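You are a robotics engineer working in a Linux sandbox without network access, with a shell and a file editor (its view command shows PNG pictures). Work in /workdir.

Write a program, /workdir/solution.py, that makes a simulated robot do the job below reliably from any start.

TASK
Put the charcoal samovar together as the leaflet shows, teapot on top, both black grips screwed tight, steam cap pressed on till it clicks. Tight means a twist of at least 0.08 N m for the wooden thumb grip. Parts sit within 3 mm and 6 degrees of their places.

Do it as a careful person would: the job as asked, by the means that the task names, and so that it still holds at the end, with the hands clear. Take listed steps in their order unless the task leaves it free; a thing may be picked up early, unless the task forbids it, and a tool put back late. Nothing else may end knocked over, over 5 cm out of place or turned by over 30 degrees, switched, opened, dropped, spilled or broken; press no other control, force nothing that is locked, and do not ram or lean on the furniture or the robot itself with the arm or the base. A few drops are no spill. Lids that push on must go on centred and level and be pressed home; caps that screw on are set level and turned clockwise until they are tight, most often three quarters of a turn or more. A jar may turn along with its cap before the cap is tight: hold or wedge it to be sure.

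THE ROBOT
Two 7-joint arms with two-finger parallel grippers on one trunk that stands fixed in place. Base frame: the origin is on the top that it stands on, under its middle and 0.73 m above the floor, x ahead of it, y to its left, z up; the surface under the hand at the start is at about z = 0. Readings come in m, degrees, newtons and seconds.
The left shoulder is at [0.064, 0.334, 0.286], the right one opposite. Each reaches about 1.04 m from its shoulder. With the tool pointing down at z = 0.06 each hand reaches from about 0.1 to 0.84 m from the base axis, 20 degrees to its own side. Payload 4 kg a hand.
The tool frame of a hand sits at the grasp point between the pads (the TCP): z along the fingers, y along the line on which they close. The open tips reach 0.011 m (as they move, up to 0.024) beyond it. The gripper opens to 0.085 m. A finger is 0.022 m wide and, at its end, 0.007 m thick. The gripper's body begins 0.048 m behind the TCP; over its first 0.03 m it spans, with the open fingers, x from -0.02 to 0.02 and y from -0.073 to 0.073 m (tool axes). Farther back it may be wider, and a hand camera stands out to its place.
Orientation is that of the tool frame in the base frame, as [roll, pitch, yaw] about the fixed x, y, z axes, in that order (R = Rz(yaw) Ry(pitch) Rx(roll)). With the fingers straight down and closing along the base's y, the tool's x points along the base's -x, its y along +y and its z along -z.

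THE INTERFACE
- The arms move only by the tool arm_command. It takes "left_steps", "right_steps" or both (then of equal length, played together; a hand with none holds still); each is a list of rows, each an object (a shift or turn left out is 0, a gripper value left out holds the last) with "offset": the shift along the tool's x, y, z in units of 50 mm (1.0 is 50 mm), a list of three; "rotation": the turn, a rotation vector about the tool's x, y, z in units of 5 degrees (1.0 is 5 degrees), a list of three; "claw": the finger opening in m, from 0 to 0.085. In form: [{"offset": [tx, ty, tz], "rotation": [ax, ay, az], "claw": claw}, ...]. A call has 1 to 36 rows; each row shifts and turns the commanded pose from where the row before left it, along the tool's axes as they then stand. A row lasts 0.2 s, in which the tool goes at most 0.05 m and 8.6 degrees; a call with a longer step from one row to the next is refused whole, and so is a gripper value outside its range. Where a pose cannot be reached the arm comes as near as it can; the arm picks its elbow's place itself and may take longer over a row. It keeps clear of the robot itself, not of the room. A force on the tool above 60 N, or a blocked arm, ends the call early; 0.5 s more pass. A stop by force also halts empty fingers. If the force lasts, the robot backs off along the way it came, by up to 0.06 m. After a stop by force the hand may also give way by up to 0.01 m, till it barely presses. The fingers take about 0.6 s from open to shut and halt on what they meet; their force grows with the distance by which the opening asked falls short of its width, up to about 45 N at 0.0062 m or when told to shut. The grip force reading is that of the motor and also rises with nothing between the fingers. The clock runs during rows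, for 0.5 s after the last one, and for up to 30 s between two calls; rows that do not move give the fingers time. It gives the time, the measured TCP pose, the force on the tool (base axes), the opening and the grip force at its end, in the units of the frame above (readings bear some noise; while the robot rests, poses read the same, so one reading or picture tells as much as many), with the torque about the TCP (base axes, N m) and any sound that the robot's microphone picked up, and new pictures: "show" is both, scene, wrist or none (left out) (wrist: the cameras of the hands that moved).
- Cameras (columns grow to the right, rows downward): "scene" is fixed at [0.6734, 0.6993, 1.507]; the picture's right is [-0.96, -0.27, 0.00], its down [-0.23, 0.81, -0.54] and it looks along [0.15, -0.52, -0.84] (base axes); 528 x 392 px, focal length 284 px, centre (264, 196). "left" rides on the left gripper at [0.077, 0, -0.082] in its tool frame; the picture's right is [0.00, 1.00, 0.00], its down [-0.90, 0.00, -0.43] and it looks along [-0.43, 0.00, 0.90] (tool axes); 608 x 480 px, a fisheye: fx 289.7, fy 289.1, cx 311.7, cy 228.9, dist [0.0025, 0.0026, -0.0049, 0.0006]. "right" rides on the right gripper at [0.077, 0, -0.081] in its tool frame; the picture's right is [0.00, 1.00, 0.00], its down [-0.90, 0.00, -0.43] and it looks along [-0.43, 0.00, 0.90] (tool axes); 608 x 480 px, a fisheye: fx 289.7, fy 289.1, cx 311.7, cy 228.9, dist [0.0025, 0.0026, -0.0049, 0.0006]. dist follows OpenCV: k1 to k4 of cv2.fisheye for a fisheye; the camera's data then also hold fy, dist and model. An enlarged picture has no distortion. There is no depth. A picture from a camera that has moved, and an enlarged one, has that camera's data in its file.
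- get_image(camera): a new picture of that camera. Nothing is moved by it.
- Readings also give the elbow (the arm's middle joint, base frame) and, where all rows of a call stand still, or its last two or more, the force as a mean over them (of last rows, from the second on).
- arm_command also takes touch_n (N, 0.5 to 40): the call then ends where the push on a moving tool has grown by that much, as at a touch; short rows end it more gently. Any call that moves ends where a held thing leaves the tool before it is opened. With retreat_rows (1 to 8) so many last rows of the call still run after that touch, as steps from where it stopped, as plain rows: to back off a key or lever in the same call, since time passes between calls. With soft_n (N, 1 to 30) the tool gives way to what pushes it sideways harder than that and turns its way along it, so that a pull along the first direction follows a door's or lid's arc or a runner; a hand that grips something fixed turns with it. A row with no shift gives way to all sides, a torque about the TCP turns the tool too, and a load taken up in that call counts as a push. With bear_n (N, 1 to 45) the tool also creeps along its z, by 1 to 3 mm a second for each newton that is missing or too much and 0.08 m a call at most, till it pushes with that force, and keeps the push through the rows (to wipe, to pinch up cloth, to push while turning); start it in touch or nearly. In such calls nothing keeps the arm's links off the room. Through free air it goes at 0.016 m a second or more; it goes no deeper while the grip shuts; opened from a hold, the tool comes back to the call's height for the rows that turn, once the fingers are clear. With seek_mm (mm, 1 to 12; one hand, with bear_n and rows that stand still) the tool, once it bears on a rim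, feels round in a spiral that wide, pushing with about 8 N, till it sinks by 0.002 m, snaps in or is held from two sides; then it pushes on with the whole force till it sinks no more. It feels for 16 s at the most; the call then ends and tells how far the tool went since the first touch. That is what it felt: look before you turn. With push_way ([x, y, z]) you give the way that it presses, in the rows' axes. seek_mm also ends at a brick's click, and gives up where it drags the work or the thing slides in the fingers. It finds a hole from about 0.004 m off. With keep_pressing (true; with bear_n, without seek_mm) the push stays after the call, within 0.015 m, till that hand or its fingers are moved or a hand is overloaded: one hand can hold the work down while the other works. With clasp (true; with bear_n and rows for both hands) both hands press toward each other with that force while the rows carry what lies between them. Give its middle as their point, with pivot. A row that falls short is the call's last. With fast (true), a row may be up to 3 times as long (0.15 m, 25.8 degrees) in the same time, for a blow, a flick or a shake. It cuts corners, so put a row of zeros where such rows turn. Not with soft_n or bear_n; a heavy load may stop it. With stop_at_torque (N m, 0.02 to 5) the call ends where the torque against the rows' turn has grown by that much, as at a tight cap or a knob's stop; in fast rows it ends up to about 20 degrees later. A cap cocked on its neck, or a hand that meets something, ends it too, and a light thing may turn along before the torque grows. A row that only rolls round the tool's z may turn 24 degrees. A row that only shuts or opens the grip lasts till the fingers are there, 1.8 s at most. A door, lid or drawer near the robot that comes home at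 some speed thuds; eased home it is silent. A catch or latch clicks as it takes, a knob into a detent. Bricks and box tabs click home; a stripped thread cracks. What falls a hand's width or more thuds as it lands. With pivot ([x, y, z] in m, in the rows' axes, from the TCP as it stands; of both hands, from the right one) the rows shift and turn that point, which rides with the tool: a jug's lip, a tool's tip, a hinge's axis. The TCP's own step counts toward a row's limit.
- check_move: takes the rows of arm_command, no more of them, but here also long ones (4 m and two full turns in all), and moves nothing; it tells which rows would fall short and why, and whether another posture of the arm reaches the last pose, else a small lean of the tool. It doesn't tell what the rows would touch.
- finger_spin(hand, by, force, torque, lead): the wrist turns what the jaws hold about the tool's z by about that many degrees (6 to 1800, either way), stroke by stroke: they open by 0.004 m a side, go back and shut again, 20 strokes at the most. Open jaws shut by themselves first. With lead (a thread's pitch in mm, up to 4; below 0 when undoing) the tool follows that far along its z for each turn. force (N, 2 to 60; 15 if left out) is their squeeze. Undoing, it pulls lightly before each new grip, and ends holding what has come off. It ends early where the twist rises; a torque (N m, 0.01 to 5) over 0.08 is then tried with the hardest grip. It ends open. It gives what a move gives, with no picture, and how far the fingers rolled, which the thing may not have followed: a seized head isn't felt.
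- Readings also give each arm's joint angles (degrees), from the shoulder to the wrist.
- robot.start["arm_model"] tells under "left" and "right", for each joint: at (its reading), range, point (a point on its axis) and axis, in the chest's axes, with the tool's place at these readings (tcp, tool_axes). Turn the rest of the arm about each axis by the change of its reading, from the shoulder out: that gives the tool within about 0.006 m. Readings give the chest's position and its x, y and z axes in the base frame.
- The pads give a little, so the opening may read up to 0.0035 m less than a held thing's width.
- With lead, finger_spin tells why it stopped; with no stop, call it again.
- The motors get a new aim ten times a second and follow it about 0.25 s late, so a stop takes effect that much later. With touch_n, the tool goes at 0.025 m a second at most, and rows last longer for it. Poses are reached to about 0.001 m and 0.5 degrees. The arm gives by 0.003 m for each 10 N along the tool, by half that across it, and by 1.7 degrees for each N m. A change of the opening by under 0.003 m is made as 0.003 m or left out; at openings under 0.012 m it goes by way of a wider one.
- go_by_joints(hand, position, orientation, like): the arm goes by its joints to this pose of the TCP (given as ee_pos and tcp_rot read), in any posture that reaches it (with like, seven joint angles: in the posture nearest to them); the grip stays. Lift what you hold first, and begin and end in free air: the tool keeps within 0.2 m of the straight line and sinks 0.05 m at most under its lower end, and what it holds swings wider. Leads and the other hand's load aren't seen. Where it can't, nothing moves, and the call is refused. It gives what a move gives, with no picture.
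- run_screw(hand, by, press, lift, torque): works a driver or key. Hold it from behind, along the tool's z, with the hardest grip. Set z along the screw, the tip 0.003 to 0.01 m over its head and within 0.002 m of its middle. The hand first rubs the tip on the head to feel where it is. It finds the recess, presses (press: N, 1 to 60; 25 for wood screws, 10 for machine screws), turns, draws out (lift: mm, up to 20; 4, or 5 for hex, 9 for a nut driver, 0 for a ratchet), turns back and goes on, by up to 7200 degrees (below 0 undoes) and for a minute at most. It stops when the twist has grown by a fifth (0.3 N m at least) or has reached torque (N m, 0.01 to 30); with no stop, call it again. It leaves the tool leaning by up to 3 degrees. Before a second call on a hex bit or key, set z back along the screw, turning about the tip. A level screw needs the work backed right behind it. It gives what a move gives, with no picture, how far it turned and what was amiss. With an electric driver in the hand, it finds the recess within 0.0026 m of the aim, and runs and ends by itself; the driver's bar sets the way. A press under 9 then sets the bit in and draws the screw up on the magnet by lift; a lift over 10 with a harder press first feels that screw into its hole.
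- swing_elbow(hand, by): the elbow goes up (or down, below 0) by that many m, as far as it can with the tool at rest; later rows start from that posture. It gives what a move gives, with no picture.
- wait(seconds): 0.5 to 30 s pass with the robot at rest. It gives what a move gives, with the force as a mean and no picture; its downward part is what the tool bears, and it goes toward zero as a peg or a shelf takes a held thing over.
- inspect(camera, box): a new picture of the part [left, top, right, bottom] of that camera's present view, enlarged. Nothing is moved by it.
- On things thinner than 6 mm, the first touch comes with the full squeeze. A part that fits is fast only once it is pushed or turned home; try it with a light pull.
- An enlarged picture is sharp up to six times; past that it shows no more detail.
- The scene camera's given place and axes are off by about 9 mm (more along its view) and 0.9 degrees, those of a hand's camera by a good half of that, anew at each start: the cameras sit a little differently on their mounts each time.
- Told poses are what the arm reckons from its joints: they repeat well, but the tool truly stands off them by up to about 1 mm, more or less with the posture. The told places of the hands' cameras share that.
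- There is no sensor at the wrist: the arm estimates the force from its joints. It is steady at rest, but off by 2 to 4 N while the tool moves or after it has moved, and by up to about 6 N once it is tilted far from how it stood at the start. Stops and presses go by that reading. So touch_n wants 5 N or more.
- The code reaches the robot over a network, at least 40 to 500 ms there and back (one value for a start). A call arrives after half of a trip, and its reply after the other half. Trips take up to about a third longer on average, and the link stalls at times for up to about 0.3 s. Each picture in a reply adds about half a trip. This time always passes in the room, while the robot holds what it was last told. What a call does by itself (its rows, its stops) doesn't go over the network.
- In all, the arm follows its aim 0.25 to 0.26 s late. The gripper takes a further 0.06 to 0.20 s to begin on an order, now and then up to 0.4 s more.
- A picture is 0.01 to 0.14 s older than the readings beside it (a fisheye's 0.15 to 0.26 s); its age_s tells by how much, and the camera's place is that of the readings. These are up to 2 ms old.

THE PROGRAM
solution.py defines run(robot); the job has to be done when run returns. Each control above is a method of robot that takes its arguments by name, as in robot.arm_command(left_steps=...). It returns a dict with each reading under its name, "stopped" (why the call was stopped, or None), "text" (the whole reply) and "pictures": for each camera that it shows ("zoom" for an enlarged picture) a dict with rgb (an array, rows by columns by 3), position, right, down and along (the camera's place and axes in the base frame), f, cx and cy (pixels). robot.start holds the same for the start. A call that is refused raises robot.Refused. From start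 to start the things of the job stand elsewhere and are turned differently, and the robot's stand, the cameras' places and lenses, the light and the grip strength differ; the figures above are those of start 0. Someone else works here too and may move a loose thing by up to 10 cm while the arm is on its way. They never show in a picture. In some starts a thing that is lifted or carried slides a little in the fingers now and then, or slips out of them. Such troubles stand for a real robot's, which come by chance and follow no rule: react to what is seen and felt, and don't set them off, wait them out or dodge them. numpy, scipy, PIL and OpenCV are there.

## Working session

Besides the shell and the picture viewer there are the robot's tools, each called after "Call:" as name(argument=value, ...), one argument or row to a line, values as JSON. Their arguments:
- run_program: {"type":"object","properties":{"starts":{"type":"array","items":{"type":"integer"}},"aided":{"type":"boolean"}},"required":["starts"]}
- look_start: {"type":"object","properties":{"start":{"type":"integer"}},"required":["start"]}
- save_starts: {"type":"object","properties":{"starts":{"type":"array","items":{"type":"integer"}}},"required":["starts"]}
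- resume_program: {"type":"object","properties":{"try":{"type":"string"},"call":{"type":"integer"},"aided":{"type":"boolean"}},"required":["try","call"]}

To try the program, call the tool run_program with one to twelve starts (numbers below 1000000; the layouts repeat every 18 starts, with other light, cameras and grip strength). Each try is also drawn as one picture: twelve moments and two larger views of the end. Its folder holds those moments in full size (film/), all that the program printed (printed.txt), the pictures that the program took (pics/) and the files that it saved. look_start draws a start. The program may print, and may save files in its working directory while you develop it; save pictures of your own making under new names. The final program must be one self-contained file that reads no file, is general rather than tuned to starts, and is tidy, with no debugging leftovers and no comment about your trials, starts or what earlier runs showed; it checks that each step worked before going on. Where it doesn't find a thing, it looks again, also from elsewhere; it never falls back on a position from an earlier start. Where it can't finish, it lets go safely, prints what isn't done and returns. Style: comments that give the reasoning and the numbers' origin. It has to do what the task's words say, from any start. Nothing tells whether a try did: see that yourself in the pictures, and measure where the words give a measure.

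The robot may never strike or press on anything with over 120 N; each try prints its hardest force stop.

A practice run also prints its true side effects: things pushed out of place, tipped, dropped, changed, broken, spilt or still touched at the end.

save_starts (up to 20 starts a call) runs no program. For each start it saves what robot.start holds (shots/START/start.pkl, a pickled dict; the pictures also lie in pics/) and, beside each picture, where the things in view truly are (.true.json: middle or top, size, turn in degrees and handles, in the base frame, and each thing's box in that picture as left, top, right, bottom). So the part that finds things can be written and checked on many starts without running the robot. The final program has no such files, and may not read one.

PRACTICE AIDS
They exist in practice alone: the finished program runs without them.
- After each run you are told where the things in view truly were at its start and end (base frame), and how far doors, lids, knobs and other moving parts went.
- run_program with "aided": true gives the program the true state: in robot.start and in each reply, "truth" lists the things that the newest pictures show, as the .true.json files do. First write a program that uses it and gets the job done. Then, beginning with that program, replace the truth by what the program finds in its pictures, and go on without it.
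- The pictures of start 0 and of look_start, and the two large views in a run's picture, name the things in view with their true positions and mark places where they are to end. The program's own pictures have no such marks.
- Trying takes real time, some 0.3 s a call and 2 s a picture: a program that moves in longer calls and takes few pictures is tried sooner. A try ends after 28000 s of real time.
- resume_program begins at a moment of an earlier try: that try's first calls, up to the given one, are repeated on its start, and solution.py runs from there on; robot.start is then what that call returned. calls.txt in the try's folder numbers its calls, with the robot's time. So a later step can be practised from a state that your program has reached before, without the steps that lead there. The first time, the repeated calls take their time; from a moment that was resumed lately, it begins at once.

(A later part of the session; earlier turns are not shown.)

```bash
cd /workdir && wc -l dev/src/*.py && cat dev/build.sh && ls
```

```text
  118 dev/src/10_math.py
  136 dev/src/20_shape.py
  115 dev/src/30_parts.py
   51 dev/src/35_hand.py
  144 dev/src/40_fit.py
   70 dev/src/45_search.py
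   69 dev/src/47_rough.py
  164 dev/src/50_arm.py
  146 dev/src/60_scene.py
  113 dev/src/65_eyes.py
  175 dev/src/67_find.py
  162 dev/src/70_plan.py
  125 dev/src/80_handle.py
  187 dev/src/90_job.py
 1775 total
#!/bin/sh
# usage: dev/build.sh [extra files appended]
cd /workdir && cat dev/src/*.py "$@" > solution.py && python -c "import ast;ast.parse(open('solution.py').read())" && wc -l solution.py
dev
pics
runs
shots
solution.py
start0
viz
```

```bash
cd /workdir && cat dev/src/10_math.py dev/src/20_shape.py
```

```text
import itertools
from collections import namedtuple

import cv2
import numpy as np
from scipy.optimize import least_squares
from scipy.spatial.transform import Rotation

MM = 0.001
DEG = np.pi / 180
X, Y, Z = np.eye(3)


class Trouble(Exception):
    """A step did not go as planned; another look and another attempt may mend it."""


# ---------------------------------------------------------------- rigid motions (4 x 4 matrices, metres, radians)

def unit(v):
    v = np.asarray(v, float)
    return v / (np.linalg.norm(v, axis=-1, keepdims=True) + 1e-12)


def frame(rotation=np.eye(3), position=(0, 0, 0)):
    """A pose, or a stack of poses if either argument is a stack."""
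    pose = np.zeros(np.broadcast_shapes(np.shape(rotation)[:-2], np.shape(position)[:-1]) + (4, 4))
    pose[..., :3, :3], pose[..., :3, 3], pose[..., 3, 3] = rotation, position, 1
    return pose


def shift(v):
    return frame(position=v)


def turn(vector):
    return frame(Rotation.from_rotvec(vector).as_matrix())


def raised(pose, height):
    return shift(np.multiply.outer(height, Z)) @ pose


def inverse(pose):
    return np.linalg.inv(pose)


def carry(pose, points):
    """Points as moved by a pose, or by each of a stack of poses."""
    if pose.ndim > 2:
        return np.asarray(points) @ pose[..., :3, :3].swapaxes(-1, -2) + pose[..., None, :3, 3]
    return np.asarray(points) @ pose[:3, :3].T + pose[:3, 3]


def nudge(x):
    """The small motion with shift x[:3] and rotation vector x[3:6]."""
    return frame(cv2.Rodrigues(np.asarray(x[3:6], float))[0], x[:3])


def rotation_vector(pose):
    return Rotation.from_matrix(pose[..., :3, :3]).as_rotvec()


def swing(a, b):
    """The smallest turn that takes direction a to direction b."""
    axis = np.cross(a, b)
    if np.linalg.norm(axis) < 1e-9:
        axis = np.cross(a, X if abs(a[0]) < 0.9 else Y)
    return turn(unit(axis) * angle_between(a, b))


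def angle_between(a, b):
    return np.arccos(np.clip((unit(a) * unit(b)).sum(-1), -1, 1))


def heading(v):
    return np.arctan2(v[..., 1], v[..., 0])


def level(angle):
    return np.stack([np.cos(angle), np.sin(angle), np.zeros_like(angle)], -1)


def wrap(angle):
    return (angle + np.pi) % (2 * np.pi) - np.pi


def standing(position, yaw=0.0):
    return shift(position) @ turn(np.multiply.outer(yaw, Z))


def spins(count):
    """Turns about z that divide the full circle evenly."""
    return standing((0, 0, 0), np.arange(count) * 2 * np.pi / count)


def is_flat(pose):
    return abs(pose[2, 2]) > np.cos(0.1 * DEG)


def alike(a, b, distance, angle):
    return np.linalg.norm(a[:3, 3] - b[:3, 3]) < distance and np.linalg.norm(rotation_vector(inverse(a) @ b)) < angle


def nearest(poses, pose):
    return poses[np.abs(poses - pose).sum((1, 2)).argmin()]


def upright(pose, height):
    """The pose stood straight, with its origin at that height."""
    return standing((*pose[:2, 3], height), heading(pose[:3, 0]))


def apart(a, b):
    """The distance of two places as seen from above."""
    return np.linalg.norm((np.asarray(a) - b)[..., :2], axis=-1)



# ---------------------------------------------------------------- shapes and the edges that they show

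def lathe(profile, at=(0, 0, 0), axis=Z):
    """A turned piece. Its closed profile is (radius, height) pairs in mm: out along the foot, up, and back in."""
    return np.reshape(profile, (-1, 2)) * MM, shift(np.array(at) * MM) @ swing(Z, unit(axis))


def rod(a, b, radius):
    length = np.linalg.norm(np.subtract(b, a))
    return lathe([0, 0, radius, 0, radius, length, 0, length], a, np.subtract(b, a))


def bent_rod(corners, radius):
    return [rod(a, b, radius) for a, b in zip(corners, corners[1:])]


def block(low, high, pose=np.eye(4)):
    """A box between two opposite corners (mm), as half its size and the pose of its middle."""
    return np.subtract(high, low) * MM / 2, pose @ shift(np.add(high, low) * MM / 2)


FAR = 30 * MM  # gaps wider than this are all alike


class Shape:
    """A rigid thing of turned pieces, tubes (their ends draw no edge), wires (edges only) and blocks (bulk only).

    Corners of a profile that turn by less than blunt degrees look rounded, and show only where they form the outline.
    """

    def __init__(self, pieces=(), tubes=(), wires=(), blocks=(), blunt=40):
        self.blunt, self.edged, self.tubes = blunt * DEG, pieces, tubes
        self.pieces, self.wires, self.blocks = [*pieces, *tubes], np.reshape(wires, (-1, 2, 3)) * MM, blocks
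        rings, bands = [], []
        cloud = [carry(pose, half * np.array(list(itertools.product((-1, 1), repeat=3)))) for half, pose in blocks]
        for k, (profile, pose) in enumerate(self.pieces):
            cloud.append(carry(pose, np.concatenate([r * level(np.arange(0, 2 * np.pi, min(0.008 / r, 0.5))) + z * Z
                                                     for r, z in profile if r > 0])))
            ahead = np.roll(profile, -1, 0)
            normal = unit((ahead - profile) @ [[0, -1], [1, 0]])
            for i, (r, z) in enumerate(profile):
                if max(r, ahead[i, 0]) > 0:
                    bands.append([*pose[:3, 3], *pose[:3, 2], r, z, *ahead[i], *normal[i]])
                if r > 0 and k < len(pieces):
                    rings.append((pose, r, z, normal[i - 1], normal[i]))
        self.rings, self.bands, self.sampled = rings, np.reshape(bands, (-1, 12)), {}
        self.clouds, self.cloud = cloud, np.concatenate(cloud)
        self.low, self.high = self.cloud.min(0), self.cloud.max(0)
        self.middle = (self.low + self.high) / 2
        self.radius = np.linalg.norm(self.cloud - self.middle, axis=1).max()

    def split(self):
        """The shape as two: the round core on its axis, and the details that stick out of that and show its turn."""
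        return [Shape(*([(profile, pose) for profile, pose in kind if (np.abs(pose[:2, 2:]).max() < 1e-4) == on_axis]
                        for kind in (self.edged, self.tubes))) for on_axis in (True, False)]

    def distance(self, points):
        """How far points (own axes) are outside the shape, up to FAR; below zero inside."""
        gap = np.full(len(points), FAR)
        near = np.flatnonzero(((points > self.low - FAR) & (points < self.high + FAR)).all(1))
        for profile, pose in self.pieces if len(near) else ():
            x, y, z = ((points[near] - pose[:3, 3]) @ pose[:3, :3]).T
            flat = np.column_stack([np.hypot(x, y), z])
            close = ((flat > profile.min(0) - FAR) & (flat < profile.max(0) + FAR)).all(1)
            (dr, dz), (run_r, run_z) = flat[close].T[..., None] - profile.T[:, None], (np.roll(profile, -1, 0) - profile).T
            s = np.clip((dr * run_r + dz * run_z) / (run_r ** 2 + run_z ** 2), 0, 1)
            walls_beyond = (((dz < 0) != (dz < run_z)) & ((dr * run_z < dz * run_r) == (run_z > 0))).sum(1)
            here = np.hypot(dr - s * run_r, dz - s * run_z).min(1) * (1 - 2 * (walls_beyond % 2))
            gap[near[close]] = np.minimum(gap[near[close]], here)
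        for half, pose in self.blocks:
            over = np.abs((points[near] - pose[:3, 3]) @ pose[:3, :3]) - half
            gap[near] = np.minimum(gap[near], np.linalg.norm(np.maximum(over, 0), axis=1) + np.minimum(over.max(1), 0))
        return gap

    def ring_points(self, step):
        """Points round every corner of the profiles, with their tangents and the normals of the two faces there."""
        if step not in self.sampled:
            out = [np.zeros((0, 4, 3))]
            for pose, r, z, before, after in self.rings:
                t = np.linspace(0, 2 * np.pi, max(8, int(2 * np.pi * r / step)), endpoint=False)[:, None]
                out_ward, axis = np.cos(t) * pose[:3, 0] + np.sin(t) * pose[:3, 1], pose[:3, 2]
                out.append(np.stack([pose[:3, 3] + r * out_ward + z * axis, np.cross(axis, out_ward),
                                     before[0] * out_ward + before[1] * axis,
                                     after[0] * out_ward + after[1] * axis], 1))
            self.sampled[step] = np.concatenate(out).transpose(1, 0, 2)
        return self.sampled[step]

    def hits(self, eye, points):
        """Where the rays from eye (0) through points (1) meet the surface: (rays, bands, 2), inf for a miss."""
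        centre, axis, (r0, z0, r1, z1, nr, nz) = self.bands[:, :3], self.bands[:, 3:6], self.bands[:, 6:].T
        ray, off = points - eye, eye - centre
        z_eye, z_ray = (off * axis).sum(1), ray @ axis.T
        rr = (ray * ray).sum(1)[:, None] - z_ray ** 2, ray @ off.T - z_eye * z_ray, (off * off).sum(1) - z_eye ** 2
        k0, k1 = nr * r0 + nz * (z0 - z_eye), -nz * z_ray
        a, b, c = nr ** 2 * rr[0] - k1 ** 2, nr ** 2 * rr[1] - k0 * k1, nr ** 2 * rr[2] - k0 ** 2
        square = np.where(np.abs(nr) < 1e-6, 0, b * b - a * c)
        out = []
        for sign in (-1, 1):
            t = (-b + sign * np.sqrt(np.maximum(square, 0))) / (a + 1e-30)
            dr = np.sqrt(np.maximum(rr[0] * t * t + 2 * rr[1] * t + rr[2], 0)) - r0
            dz = z_eye + t * z_ray - z0
            along = (dr * (r1 - r0) + dz * (z1 - z0)) / ((r1 - r0) ** 2 + (z1 - z0) ** 2)
            real = (square >= 0) & (along >= 0) & (along <= 1) & (np.abs(dr * nr + dz * nz) < 1e-5)
            out.append(np.where(real, t, np.inf))
        return np.stack(out, 2)

    def edges(self, eye, step):
        """The edges seen from eye (own axes), about step apart: points, tangents, outward normals, is-outline."""
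        step = 1.25 ** round(np.log(step) / np.log(1.25))
        point, tangent, before, after = self.ring_points(step)
        front = [((eye - point) * n).sum(1) > 0 for n in (before, after)]
        keep = (front[0] != front[1]) | (front[0] & ((before * after).sum(1) < np.cos(self.blunt)))
        found = [(point[keep], tangent[keep], unit(before + after)[keep])]
        for band in self.bands:
            centre, axis, (r0, z0, r1, z1, nr, nz) = band[:3], band[3:6], band[6:]
            height = (eye - centre) @ axis
            toward = eye - centre - height * axis
            graze = (nr * r0 - nz * (height - z0)) / (nr * np.linalg.norm(toward) + 1e-12)
            count = round(np.hypot(r1 - r0, z1 - z0) / step)
            if nr > 0 and abs(graze) < 1 and count:
                toward, s = unit(toward), (np.arange(count)[:, None] + 0.5) / count
                sideways = np.sqrt(1 - graze ** 2) * np.cross(axis, toward)
                for out_ward in (graze * toward + sideways, graze * toward - sideways):
                    run = (r1 - r0) * out_ward + (z1 - z0) * axis
                    found.append((centre + r0 * out_ward + z0 * axis + s * run, unit(run) + 0 * s,
                                  nr * out_ward + nz * axis + 0 * s))
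        for a, b in self.wires:
            count = max(1, round(np.linalg.norm(b - a) / step))
            s = (np.arange(count)[:, None] + 0.5) / count
            found.append((a + s * (b - a), unit(b - a) + 0 * s, Z + 0 * s))
        point, tangent, normal = (np.concatenate(v) for v in zip(*found))
        first = self.hits(eye, point + 0.08 * MM * normal).min((1, 2), initial=np.inf)
        seen = first > 1
        return point[seen], tangent[seen], normal[seen], np.isinf(first[seen])
```

```bash
cd /workdir && cat dev/src/30_parts.py dev/src/35_hand.py
```

```text
# ---------------------------------------------------------------- the samovar set (mm, measured from pictures)

BOARD_TOP = 12 * MM
BOARD_HALF = np.array([460, 165]) * MM

# An upright stretch, on the part's axis or x beside it, that the pads may pinch in any of turns about it.
Hold = namedtuple("Hold", "low high width turns x", defaults=[spins(24), 0])


class Thing:
    """Something on the table. pose (foot of its axis, z up along it) is None until it has been found."""

    def __init__(self, name, shape, pose=None):
        self.name, self.shape, self.pose = name, shape, pose
        self.round, self.large = len(shape.pieces) == 1, shape.radius > 50 * MM
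        self.turns = spins(1)  # the turns about its axis in which it is as good as in any other
        self.members = [self]  # the things that its shape takes in

    @property
    def middle(self):
        return carry(self.pose, self.shape.middle)


class Part(Thing):
    """A loose part and where it belongs: at seat in its host's axes, in any of turns about its own axis.

    It first meets the host entry mm above that and is let go drop mm above it. A part that has to be screwed or
    pressed home comes to rest proud mm above its seat at first.
    """

    def __init__(self, name, shape, holds, host, seat, entry, turns=spins(24), drop=0, proud=0):
        super().__init__(name, shape)
        self.holds, self.host, self.seat, self.turns = holds, host, shift(np.array(seat) * MM), turns
        self.entry, self.drop, self.proud = entry * MM, drop * MM, proud * MM
        self.mounted = self.done = False  # it is on its seat; it is also fastened there, if it has to be
        self.last_seen = None

    def forget(self):
        self.last_seen, self.pose, self.mounted, self.done = self.middle, None, False, False

    def due(self):
        """Where it belongs if every part under it sits exactly."""
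        return (self.host.due() if isinstance(self.host, Part) else self.host.pose) @ self.seat

    def seats(self):
        """Its places on the host as that stands. A round host may stand in any turn, so the body's heading counts."""
        footing = self.host.pose
        if self.host.round:
            footing = standing(footing[:3, 3], heading(self.due()[:3, 0]))
        return footing @ self.seat @ self.turns


def samovar_set():
    """The body, and the loose parts in the leaflet's order. The tap points along -y, the handles lie on the x axis."""
    body = Thing("samovar body", Shape(
        [lathe([67.8, 85, 71.4, 85, 71.4, 152, 73.4, 153.5, 71.9, 165, 67.8, 165]),
         lathe([15.8, 60, 19, 60, 19, 200, 15.8, 200]),
         lathe([0, 70, 11, 70, 11, 98, 7.2, 98, 6.1, 96.8, 6.1, 76, 0, 76], (0, -100, 0)),
         rod((98, -23.7, 145), (98, 23.7, 145), 7.1), rod((-98, -23.7, 145), (-98, 23.7, 145), 7.1)],
        [lathe([0, 48, 40, 50, 58, 60, 68, 74, 71, 85, 67.8, 85, 55, 66, 0, 62]),
         rod((0, -70, 84), (0, -91, 84), 6.3), *bent_rod([(0, -109, 82), (0, -122, 82), (0, -128, 77), (0, -130, 60)], 4.6)],
        blocks=[block((-52, -52, 0), (52, 52, 50)), block((66, -30, 120), (102, 30, 146)),
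                block((-102, -30, 120), (-66, 30, 146))]))
    bow = [lathe([4.45, 0, 5.7, -2.17, 8.2, -2.17, 9.45, 0, 8.2, 2.17, 5.7, 2.17], at, Y)
           for at in ((-8, 0, 38), (8, 0, 38), (0, 0, 50))]
    key = Part("tap key", Shape([lathe([0, 0, 4, 0, 5.5, 1.5, 5.5, 20, 9, 20, 9, 24, 4, 24, 4, 32, 0, 32]), *bow],
                                blunt=65),
               [Hold(41, 59, 4.3, spins(2)), Hold(20, 24, 18), Hold(36, 40, 34.9, spins(4)[1::2])],
               body, (0, -100, 78), 20, spins(2))
    studs = [lathe([0, 11, 2.4, 11, 2.4, 18.6, 1.5, 19.4, 0, 19.4], (x, 0, 0)) for x in (-55, 55)]
    vent = lathe([0, 11, 4.2, 11, 4.2, 18.8, 0, 18.8], (0, -55, 0))
    cover = Part("ring cover", Shape([lathe([19.8, 5.5, 65.4, 5.5, 65.4, 0, 67.3, 0, 67.3, 5.5, 74, 5.5, 74, 8.5,
                                             60, 11.6, 25, 11.6, 25, 25.6, 19.8, 25.6]), *studs, vent]),
                 [Hold(13, 25.6, 50)], body, (0, 0, 159.5), 36, spins(1))
    grips = [Part(f"{side} thumb grip", Shape([lathe([2.75, 0, 8, 0, 6.3, 6, 10.7, 11, 11.5, 21, 8, 25.1, 0, 26,
                                                      0, 10, 2.75, 10])]),
                  [Hold(14, 21.1, 23)], cover, (x, 0, 11.6), 7.8, proud=2) for side, x in (("left", -55), ("right", 55))]
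    cap = Part("steam cap", Shape([lathe([5.4, 0, 8, 0, 8, 14.4, 5, 17.5, 0, 17.5, 0, 12, 4.5, 12, 4.5, 1])]),
               [Hold(0, 14.4, 16)], cover, (0, -55, 11.6), 7.2, proud=5)
    damper = Part("chimney damper", Shape([lathe([0, 0, 14.2, 0, 15.2, 1, 15.2, 8, 18.5, 8, 18.5, 11, 7, 11, 7, 23,
                                                  5, 25, 0, 25])]),
                  [Hold(11, 23, 14), Hold(8, 11, 37)], body, (0, 0, 192), 8)
    crown = Part("teapot crown", Shape([lathe([20.8, 0, 23.5, 0, 23.5, 18, 29, 30, 29, 46, 25.7, 46, 25.7, 40,
                                               19.8, 36, 19.8, 1])]),
                 [Hold(30, 46, 58)], body, (0, 0, 185), 18)
    handle = [(x, 0, z) for x, z in ((-35, 50), (-55.4, 54.7), (-63.5, 52.5), (-68.4, 45.3), (-68.1, 33.4), (-62, 25.3),
                                     (-39, 21.6))]
    spout = [(41, 0, 26.7), (56, 0, 34.3), (62.4, 0, 54.3), (70, 0, 62)]
    pot = Part("brewing teapot", Shape([lathe([0, 0, 24, 0, 24, 4, 30, 10, 39.3, 20, 43.3, 33, 40.8, 40, 37.5, 48,
                                               33.5, 53.5, 26, 59, 26, 64, 21.9, 64, 21.9, 57, 38, 36, 38, 25, 0, 5])],
                                       bent_rod(handle, 4.6) + bent_rod(spout, 5.1)),
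               [Hold(21, 31, 9.5, spins(2)[1:], -60)], crown, (0, 0, 40), 6, spins(1))
    infuser = Part("leaf infuser", Shape([lathe([0, 0, 18.8, 0, 20.8, 2, 20.8, 35, 25.5, 35, 25.5, 37, 18.1, 37,
                                                 18.1, 3, 0, 3])]),
                   [Hold(35, 37, 51)], pot, (0, 0, 29), 35, drop=5)
    lid = Part("teapot cover", Shape([lathe([0, 0, 16.5, 0, 17.7, 1.2, 17.7, 7, 25.5, 7, 25.5, 10, 7, 16, 7, 26,
                                             4, 29, 0, 29])]),
               [Hold(16, 26, 14), Hold(7, 10, 51)], infuser, (0, 0, 30), 7)
    return body, [key, cover, *grips, cap, damper, crown, pot, infuser, lid]


BOARD_CORNERS = np.array([(-460, -165, 12), (460, -165, 12), (460, 165, 12), (-460, 165, 12)])
LEAFLET_CORNERS = np.array([(-210, 0, 5), (210, 0, 5), (210, 153, 264.5), (-210, 153, 264.5)])


def furnishings():
    """The board, the wooden peg that stands on it, and the leaflet; origins lie on the table, x along the long side."""
    board = Shape(wires=list(zip(BOARD_CORNERS, np.roll(BOARD_CORNERS, 1, 0))),
                  blocks=[block(BOARD_CORNERS[0] * (1, 1, 0), BOARD_CORNERS[2])])
    peg = Shape([lathe([0, 0, 12, 0, 12, 24, 7.1, 24, 6.1, 23, 6.1, 4, 0, 4])])
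    leaflet = Shape(wires=list(zip(LEAFLET_CORNERS, np.roll(LEAFLET_CORNERS, 1, 0))),
                    blocks=[block((-214, -0.5, 0), (214, 40, 305), shift(5 * MM * Z) @ turn(-X * 30.5 * DEG))])
    return Thing("board", board), Thing("peg", peg), Thing("leaflet", leaflet)


# ---------------------------------------------------------------- the hand's outline (tool axes)

OPEN = 0.085
DOWN = turn(Y * np.pi)
MOUNT = frame(np.column_stack([Y, unit([-0.9028, 0, -0.43]), unit([-0.43, 0, 0.9028])]), (0.0769, 0, -0.0818))
PAD_HALF, PAD_LENGTH = 11 * MM, 37.5 * MM


def tip_reach(opening):
    """How far the finger tips stand beyond the TCP: the pads swing on 57 mm links, from 11 mm (open) to 24 mm."""
    return np.sqrt(0.05715 ** 2 - (opening / 2 - 0.0049) ** 2) - 0.0326


def hand_bars(opening):
    """The hand as bars, in mm: the two ends (y, z) of the middle line, half the width, and the span in x."""
    face, tip = opening / 2 / MM, tip_reach(opening) / MM
    joint, elbow = (face + 8, tip - 45), (face + 26, tip - 50)
    finger = [((face + 3.3, tip), (face + 3.3, tip - 37.5), 3.3, -11, 11),
              ((face + 10, tip - 6), (face + 10, tip - 42), 3.5, -7.5, 7.5),
              ((face + 7, tip - 38), (12.7, -80), 7, -19, 19),
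              (joint, (face + 32, tip - 50), 7, -13.5, 13.5),
              (elbow, (63, -108 + 1.4 * tip), 7, -14, 14)]
    mirrored = [((-a[0], a[1]), (-b[0], b[1]), *rest) for a, b, *rest in finger]
    return finger + mirrored + [((0, -46), (0, -78), 27, -17, 17), ((0, -78), (0, -140), 40, -36, 36)]


UNSEEN_BARS = [((0, -140), (0, -300), 43, -43, 43), ((0, -72), (0, -126), 20, 36, 90)]  # the wrist and the camera


def bar_points(bar, gap):
    """Points on a bar's surface, at most gap (mm) apart."""
    a, b, half, x0, x1 = np.array(bar[0], float), np.array(bar[1], float), *bar[2:]
    counts = [int(size / gap) + 2 for size in (np.linalg.norm(b - a), 2 * half, x1 - x0)]
    grid = np.stack(np.meshgrid(*[np.linspace(0, 1, n) for n in counts]), -1).reshape(-1, 3)
    s, t, u = grid[((grid == 0) | (grid == 1)).any(1)].T
    flat = a + s[:, None] * (b - a) + (2 * t[:, None] - 1) * half * (unit(b - a) @ [[0, 1], [-1, 0]])
    return np.column_stack([x0 + u * (x1 - x0), flat]) * MM


def hand_points(opening, gap):
    """Points on the hand's surface: gap (mm) apart on the fingers, twice that on the bulkier pieces behind them."""
    return np.concatenate([bar_points(bar, gap if bar[2] < 10 else 2 * gap) for bar in hand_bars(opening) + UNSEEN_BARS])


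def tip_points(opening):
    """Points on the pads' ends, where a grasp is tightest; the inner ones keep 1.5 mm off what is pinched."""
    across = np.linspace(-PAD_HALF, PAD_HALF, 9)
    return np.array([(x, side * (opening / 2 + depth * MM), tip_reach(opening))
                     for side in (-1, 1) for depth, xs in ((1.5, across), (6.6, across[::8])) for x in xs])
```

```bash
cd /workdir && cat dev/src/40_fit.py dev/src/45_search.py dev/src/47_rough.py
```

```text
# ---------------------------------------------------------------- pictures, and fitting shapes to them

class View:
    """A whole (fisheye) or an enlarged (pinhole) picture. told is the camera's told pose, fix its mount's error."""

    def __init__(self, picture, fix=np.eye(4)):
        axes = np.column_stack([picture["right"], picture["down"], picture["along"]])
        self.told = frame(Rotation.from_matrix(axes).as_matrix(), picture["position"])
        self.camera = self.told @ fix
        self.rgb, self.f, self.dist = picture["rgb"], picture["f"], picture.get("dist")
        self.scale = np.array([self.f, picture.get("fy", self.f)])
        self.centre = np.array([picture["cx"], picture["cy"]]) - 0.5
        self.free = np.zeros(self.rgb.shape[:2], np.uint8)
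        self.free[4:-4, 4:-4] = 1
        if self.dist is not None:  # the fisheye's image ends about 62 degrees off its axis
            self.free &= cv2.circle(0 * self.free, self.centre.astype(int), int(60 * DEG * self.f), 1, -1)
        self.blockers = []  # shapes that may hide what is looked for, each with its pose as seen from the camera
        self.maps = {}
        # The root lifts the faint edges of black parts to a par with those of bright ones.
        tone = cv2.GaussianBlur(np.sqrt(self.rgb.astype(np.float32) + 8) * 16, (0, 0), 1.0)
        self.slopes = [cv2.Sobel(tone, cv2.CV_32F, *order, scale=1 / 8) for order in ((1, 0), (0, 1))]
        self.grain = max(0.35, float(np.quantile(np.linalg.norm(self.slopes[0][::3, ::3], axis=2), 0.3)))

    def pixels(self, points):
        """Columns and rows of points that are given in the camera's axes."""
        if self.dist is None:
            return self.centre + self.scale * points[..., :2] / np.maximum(points[..., 2:], 1e-3)
        aside = np.hypot(points[..., :1], points[..., 1:2]) + 1e-9
        angle = np.minimum(np.arctan2(aside, points[..., 2:]), np.pi / 2)
        return self.centre + self.scale * points[..., :2] * (angle * np.polyval([*self.dist[::-1], 1], angle ** 2) / aside)

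    def project(self, points):
        return self.pixels(carry(inverse(self.camera), points))

    def sees(self, pixels):
        return sample(self.free, pixels, cv2.INTER_NEAREST) > 0

    def outline(self, shape, pose, spacing=5):
        """A shape's edges (pose in the camera's axes) that the picture can show: points, pixels, outward normals."""
        step = spacing * max(pose[2, 3], 0.05) / self.f
        point, tangent, normal, outer = shape.edges(inverse(pose)[:3, 3], step)
        pixel, ahead, beside = (self.pixels(carry(pose, point + 1e-4 * d)) for d in (0, tangent, normal))
        across = unit(ahead - pixel) @ [[0, -1], [1, 0]]
        across *= np.where(((beside - pixel) * across).sum(1) < 0, -1, 1)[:, None]
        # Edges that run toward the camera are drawn short; they count by their length in the picture.
        length = np.minimum(np.linalg.norm(ahead - pixel, axis=1) * step / 1e-4 / spacing, 1.5)
        # Edges that fall on top of each other count once.
        cells = np.unique((pixel / spacing).round() @ [1, 4096], return_inverse=True)[1]
        length *= np.minimum(1.6 / np.bincount(cells, length + 1e-9), 1)[cells]
        keep = self.sees(pixel)
        for other, its_pose in self.blockers:
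            into = inverse(its_pose)
            keep[keep] = other.hits(into[:3, 3], carry(into @ pose, point[keep])).min((1, 2), initial=9) > 0.995
        return point[keep], pixel[keep], across[keep], length[keep], outer[keep]

    def crossings(self, pixel, across, reach):
        """How surely a sharp edge crosses each normal (0 to 1), and at which offset, in steps of one pixel."""
        steps = np.arange(-reach - 3, reach + 4, dtype=float)
        along = across @ [[0, 1], [-1, 0]]
        line = pixel[:, None] + steps[:, None] * across[:, None]
        sx, sy = (sum(sample(s, line + k * along[:, None]) for k in (-1.5, 0, 1.5)) / 3 for s in self.slopes)
        rise = np.linalg.norm(sx * across[:, None, :1] + sy * across[:, None, 1:], axis=2)
        skew = np.linalg.norm(sx * along[:, None, :1] + sy * along[:, None, 1:], axis=2)[:, 3:-3]
        mid, left, right = rise[:, 3:-3], rise[:, 2:-4], rise[:, 4:-2]
        # Shadows and reflections are soft: only what stands out from the slope 3 px to the side counts.
        sharp = np.maximum(mid - np.minimum(rise[:, :-6], rise[:, 6:]) / 2 - (rise[:, :-6] + rise[:, 6:]) / 4, 0)
        sure = sharp ** 2 / (sharp ** 2 + (2.5 * self.grain) ** 2) / (1 + (skew / (0.35 * mid + 1e-6)) ** 4)
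        peak = (mid >= left) & (mid > right) & self.sees(line[:, 3:-3])
        offset = steps[3:-3] + np.clip((right - left) / (2 * (2 * mid - left - right) + 1e-6), -0.5, 0.5)
        return sure * peak, offset


def sample(image, pixels, how=cv2.INTER_LINEAR):
    where = np.clip(pixels, -99, 9999).astype(np.float32)
    if where.size == 0:
        return np.zeros(where.shape[:-1] + image.shape[2:], image.dtype)
    grid = where.reshape(-1, where.shape[-2], 2)
    return cv2.remap(image, grid, None, how).reshape(where.shape[:-1] + image.shape[2:])


def solve(shape, views, place, spread, widths, x=None, spacing=5):
    """Finds the numbers x for which the shape, at place(x, view) in each camera's axes, lies on the pictures' edges.

    spread is how far each number is expected to be from zero. Each round pairs the model's edges with those in the
    picture within about one of widths (px). Also returns the share and the length (px) of the edges that were met.
    """
    spread = np.asarray(spread, float)
    x = np.zeros(len(spread)) if x is None else np.array(x, float)
    loose = np.flatnonzero(spread)
    for width in widths:
        normal, pull = np.diag(spread[loose] ** -2.0), -x[loose] / spread[loose] ** 2
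        met = total = 0.0
        for view in views:
            pose = place(x, view)
            point, pixel, across, length, _ = view.outline(shape, pose, spacing)
            if not len(point):
                continue
            sure, offset = view.crossings(pixel, across, int(2.5 * width + 1))
            near = sure * np.exp(-0.5 * (offset / width) ** 2)
            met += length @ (sure * np.exp(-0.5 * offset ** 2)).max(1)
            total += length.sum()
            if width < 2:
                near = near * (near == near.max(1, keepdims=True))
            weight = near.sum(1)
            miss = (near * offset).sum(1) / (weight + 1e-9)
            # Neighbouring points share their errors, so each is taken as good to no better than 1 px.
            weight = length * weight / (weight + 0.3) / max(1.0, width / 2) ** 2
            moved = [view.pixels(carry(place(x + 1e-5 * np.eye(len(x))[i], view), point)) for i in loose]
            slope = (((np.array(moved) - pixel) * across).sum(2) / 1e-5).T
            normal += slope.T @ (slope * weight[:, None])
            pull += slope.T @ (weight * miss)
        x[loose] += np.linalg.solve(normal, pull)
    return x, met / max(total, 1.0), met * spacing


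COARSE = (8, 8, 6, 6, 4, 4, 3, 2)
FINE = (3, 2, 1.5, 1.2, 1, 1)


class Match(namedtuple("Match", "pose share length")):
    @property
    def merit(self):
        """The evidence for a fit: the length of the edges met, less half the length of those missed."""
        return self.length * (1.5 - 0.5 / max(self.share, 0.01))

    @property
    def worth(self):
        """A fit that may tilt always does a little better than a flat one, so it has to do clearly better."""
        return self.merit * (1 if is_flat(self.pose) else 0.88)

    @property
    def sure(self):
        """The right shape meets 0.6 to 0.95 of its edges; a wrong one, under 0.55 or only a short stretch."""
        return self.share > 0.55 and self.merit > 150


def fit(shape, views, pose, spread, widths=COARSE + FINE, pivot=None, x=None, spacing=5):
    """Refines a pose. spread is along and about the pivot's axes, by default the shape's own, at its middle."""
    pivot = pose @ shift(shape.middle[2] * Z) if pivot is None else pivot
    before, after = {view: inverse(view.camera) @ pivot for view in views}, inverse(pivot) @ pose
    x, share, length = solve(shape, views, lambda x, view: before[view] @ nudge(x) @ after, spread, widths, x, spacing)
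    return Match(pivot @ nudge(x) @ after, share, length)



def covered(view, clouds, margin):
    """The part of a picture that convex clouds of points (camera's axes) cover, widened by margin (px)."""
    mask = np.zeros_like(view.free)
    for points in clouds:
        points = points[points[:, 2] > 0.015]
        if len(points) > 2:
            cv2.fillConvexPoly(mask, cv2.convexHull(view.pixels(points).round().astype(np.int32)), 1)
    return cv2.dilate(mask, np.ones((2 * margin + 1,) * 2, np.uint8)) > 0


def hide_hand(view, opening):
    """Marks the part of a picture that the camera's own hand covers."""
    to_camera = inverse(view.camera) @ view.told @ inverse(MOUNT)
    view.free[covered(view, [carry(to_camera, bar_points(bar, 15)) for bar in hand_bars(opening)],
                      int(0.004 * view.f) + 1)] = 0


def edge_maps(view, cell):
    """For each of twelve directions, how clearly a sharp edge with that normal passes each cell of the picture."""
    sx, sy = view.slopes
    xx, xy, yy = (cv2.GaussianBlur((a * b).sum(2), (0, 0), 1.0) for a, b in ((sx, sx), (sx, sy), (sy, sy)))
    size = np.sqrt((sx * sx + sy * sy).sum(2))
    sharp = np.maximum(size - cv2.GaussianBlur(size, (0, 0), 3.0), 0)
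    sure = sharp ** 2 / (sharp ** 2 + (2 * view.grain) ** 2) * view.free
    spin = np.hypot(xx - yy, 2 * xy) + 1e-6
    maps = []
    for k in range(12):
        alike = ((xx - yy) * np.cos(k * np.pi / 6) + 2 * xy * np.sin(k * np.pi / 6)) / spin
        wide = cv2.dilate(sure * np.maximum(alike, 0) ** 4, np.ones((cell, cell), np.uint8))
        maps.append(cv2.GaussianBlur(wide, (0, 0), 0.6 * cell)[::cell, ::cell])
    maps = np.array(maps, np.float32)
    # Texture answers in all directions; taking off the mean keeps it from passing for an outline.
    return maps - 0.5 * maps.mean(0)


def search(shape, view, poses, reach, blur, keep):
    """Slides each pose up to reach across the picture, in steps of about blur (both m); returns the best ones."""
    to_camera = inverse(view.camera)
    scale = view.f / (to_camera @ poses[0])[2, 3]
    cell = max(2, round(blur * scale))
    n = max(1, round(reach * scale / cell))
    if cell not in view.maps:
        view.maps[cell] = edge_maps(view, cell)
    maps = np.pad(view.maps[cell], ((0, 0), (n, n + 1), (n, n + 1)))
    windows = np.lib.stride_tricks.sliding_window_view(maps, (2 * n + 1, 2 * n + 1), (1, 2))
    found = []
    for pose in poses:
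        seen = to_camera @ pose
        _, pixel, across, length, outer = view.outline(shape, seen, 2.5 * cell)
        if len(pixel) < 6:
            continue
        column, row = (pixel / cell).round().astype(int).T
        bins = (np.arctan2(across[:, 1], across[:, 0]) / np.pi * 12).round().astype(int) % 12
        weight = length * (1 + outer)
        score = np.tensordot(weight, windows[bins, row, column], 1) / weight.sum() ** 0.75
        r, c = np.unravel_index(score.argmax(), score.shape)
        slide = np.array([c - n, r - n, 0]) * cell * seen[2, 3] / view.f
        # Sliding changes the side from which the thing is seen, so it is turned along with the line of sight.
        spin = swing(seen[:3, 3], seen[:3, 3] + slide)[:3, :3]
        found.append((score.max(), view.camera @ frame(spin @ seen[:3, :3], seen[:3, 3] + slide)))
    return [pose for _, pose in sorted(found, key=lambda f: -f[0])[:keep]]


def directions(count):
    """Unit vectors spread evenly over the sphere, from straight up to straight down."""
    z, t = np.linspace(1, -1, count), np.arange(count) * np.pi * (3 - np.sqrt(5))
    return np.column_stack([np.sqrt(1 - z * z) * np.cos(t), np.sqrt(1 - z * z) * np.sin(t), z])



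def log_colours(rgb, blur):
    return np.log(cv2.GaussianBlur(rgb.astype(np.float32), (0, 0), blur) + 8)


def paleness(view):
    """High for board and paper, middling for wood, low for brass, in light or shadow. Print is closed over first."""
    closed = cv2.morphologyEx(view.rgb, cv2.MORPH_CLOSE, cv2.getStructuringElement(cv2.MORPH_ELLIPSE, (19, 19)))
    return log_colours(closed, 1.5) @ np.float32([-0.85, 0, 1])


def scan(views, images, inner, outer, poses):
    """For each pose, by how much the images are higher at its inner points than at the outer ones paired with them."""
    score = 0.0
    for view, image in zip(views, images):
        a, b = (view.project(carry(poses, points)) for points in (inner, outer))
        # Capping each pair keeps a few strong contrasts from outvoting the rest of the outline.
        score = score + (np.clip(sample(image, a) - sample(image, b), -0.1, 0.2) * view.sees(a) * view.sees(b)).mean(1)
    return score


def border(corners, width):
    """Pairs of points along a rectangle's sides, width inside and width outside of it."""
    ahead = np.roll(corners, -1, 0) - corners
    inward = np.repeat(unit(np.roll(ahead, -1, 0)), 8, 0)
    line = (corners[:, None] + np.linspace(0.08, 0.92, 8)[:, None] * ahead[:, None]).reshape(-1, 3)
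    return line + width * inward, line - width * inward


def roughly(views, pairs, yaws, height, skip=()):
    """The pose on the table that suits the pictures best, by a coarse grid over the arms' reach and then finer."""
    images, random = [paleness(view) for view in views], np.random.default_rng(0)
    grid = np.stack(np.meshgrid(np.arange(0.1, 0.9, 0.02), np.arange(-0.8, 0.8, 0.02), [height]), -1).reshape(-1, 3)
    for place in skip:
        grid = grid[apart(grid, place) > 0.06]
    score = np.array([scan(views, images, *pairs(0.025), standing(grid, yaw)) for yaw in yaws])
    turned, placed = np.unravel_index(score.argmax(), score.shape)
    pose = standing(grid[placed], yaws[turned])
    for width in (0.02, 0.016, 0.012, 0.01):
        poses = pose @ standing(random.normal(0, 0.6 * width, (600, 3)) * (1, 1, 0), random.normal(0, 2 * width, 600))
        pose = poses[scan(views, images, *pairs(width), poses).argmax()]
    return pose


CELL = 2 * MM


def blobs(colours, shown):
    """Spots that stand out from their surroundings in a map of the ground: their contrast and cell, the best first."""
    # Shadows darken the ground but hardly change its hue, so brightness counts for less.
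    colours = colours @ np.float32([[0.12, 0.7, 0.4], [0.12, 0, -0.8], [0.12, -0.7, 0.4]])

    def mean(size):
        weight = cv2.GaussianBlur(shown.astype(np.float32), (0, 0), size)[..., None]
        return cv2.GaussianBlur(colours * shown[..., None], (0, 0), size) / np.where(weight > 0.6, weight, np.nan)

    found = []
    for radius in (4, 6, 9, 14, 22, 36):
        middle, around = mean(0.5 * radius), np.pad(mean(0.25 * radius), ((64, 64), (64, 64), (0, 0)), constant_values=np.nan)
        steps = 64 + (1.7 * radius * level(np.arange(12) * 30 * DEG)[:, :2]).round().astype(int)
        contrast = np.array([np.linalg.norm(middle - around[r:r + len(shown), c:c + shown.shape[1]], axis=2)
                             for r, c in steps])
        # An edge or a stripe looks the same both ways along itself; a spot differs along every line through it.
        score = np.nan_to_num(np.fmin.reduce(np.fmin(contrast[:6], contrast[6:]) + np.fmax(contrast[:6], contrast[6:]))) / 2
        score[np.isnan(contrast).sum(0) > 5] = 0
        peaks = (score == cv2.dilate(score, np.ones((2 * radius + 1,) * 2, np.uint8))) & (score > 0.05)
        found += [(score[tuple(cell)], cell) for cell in np.argwhere(peaks)]
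    return sorted(found, key=lambda blob: -blob[0])
```

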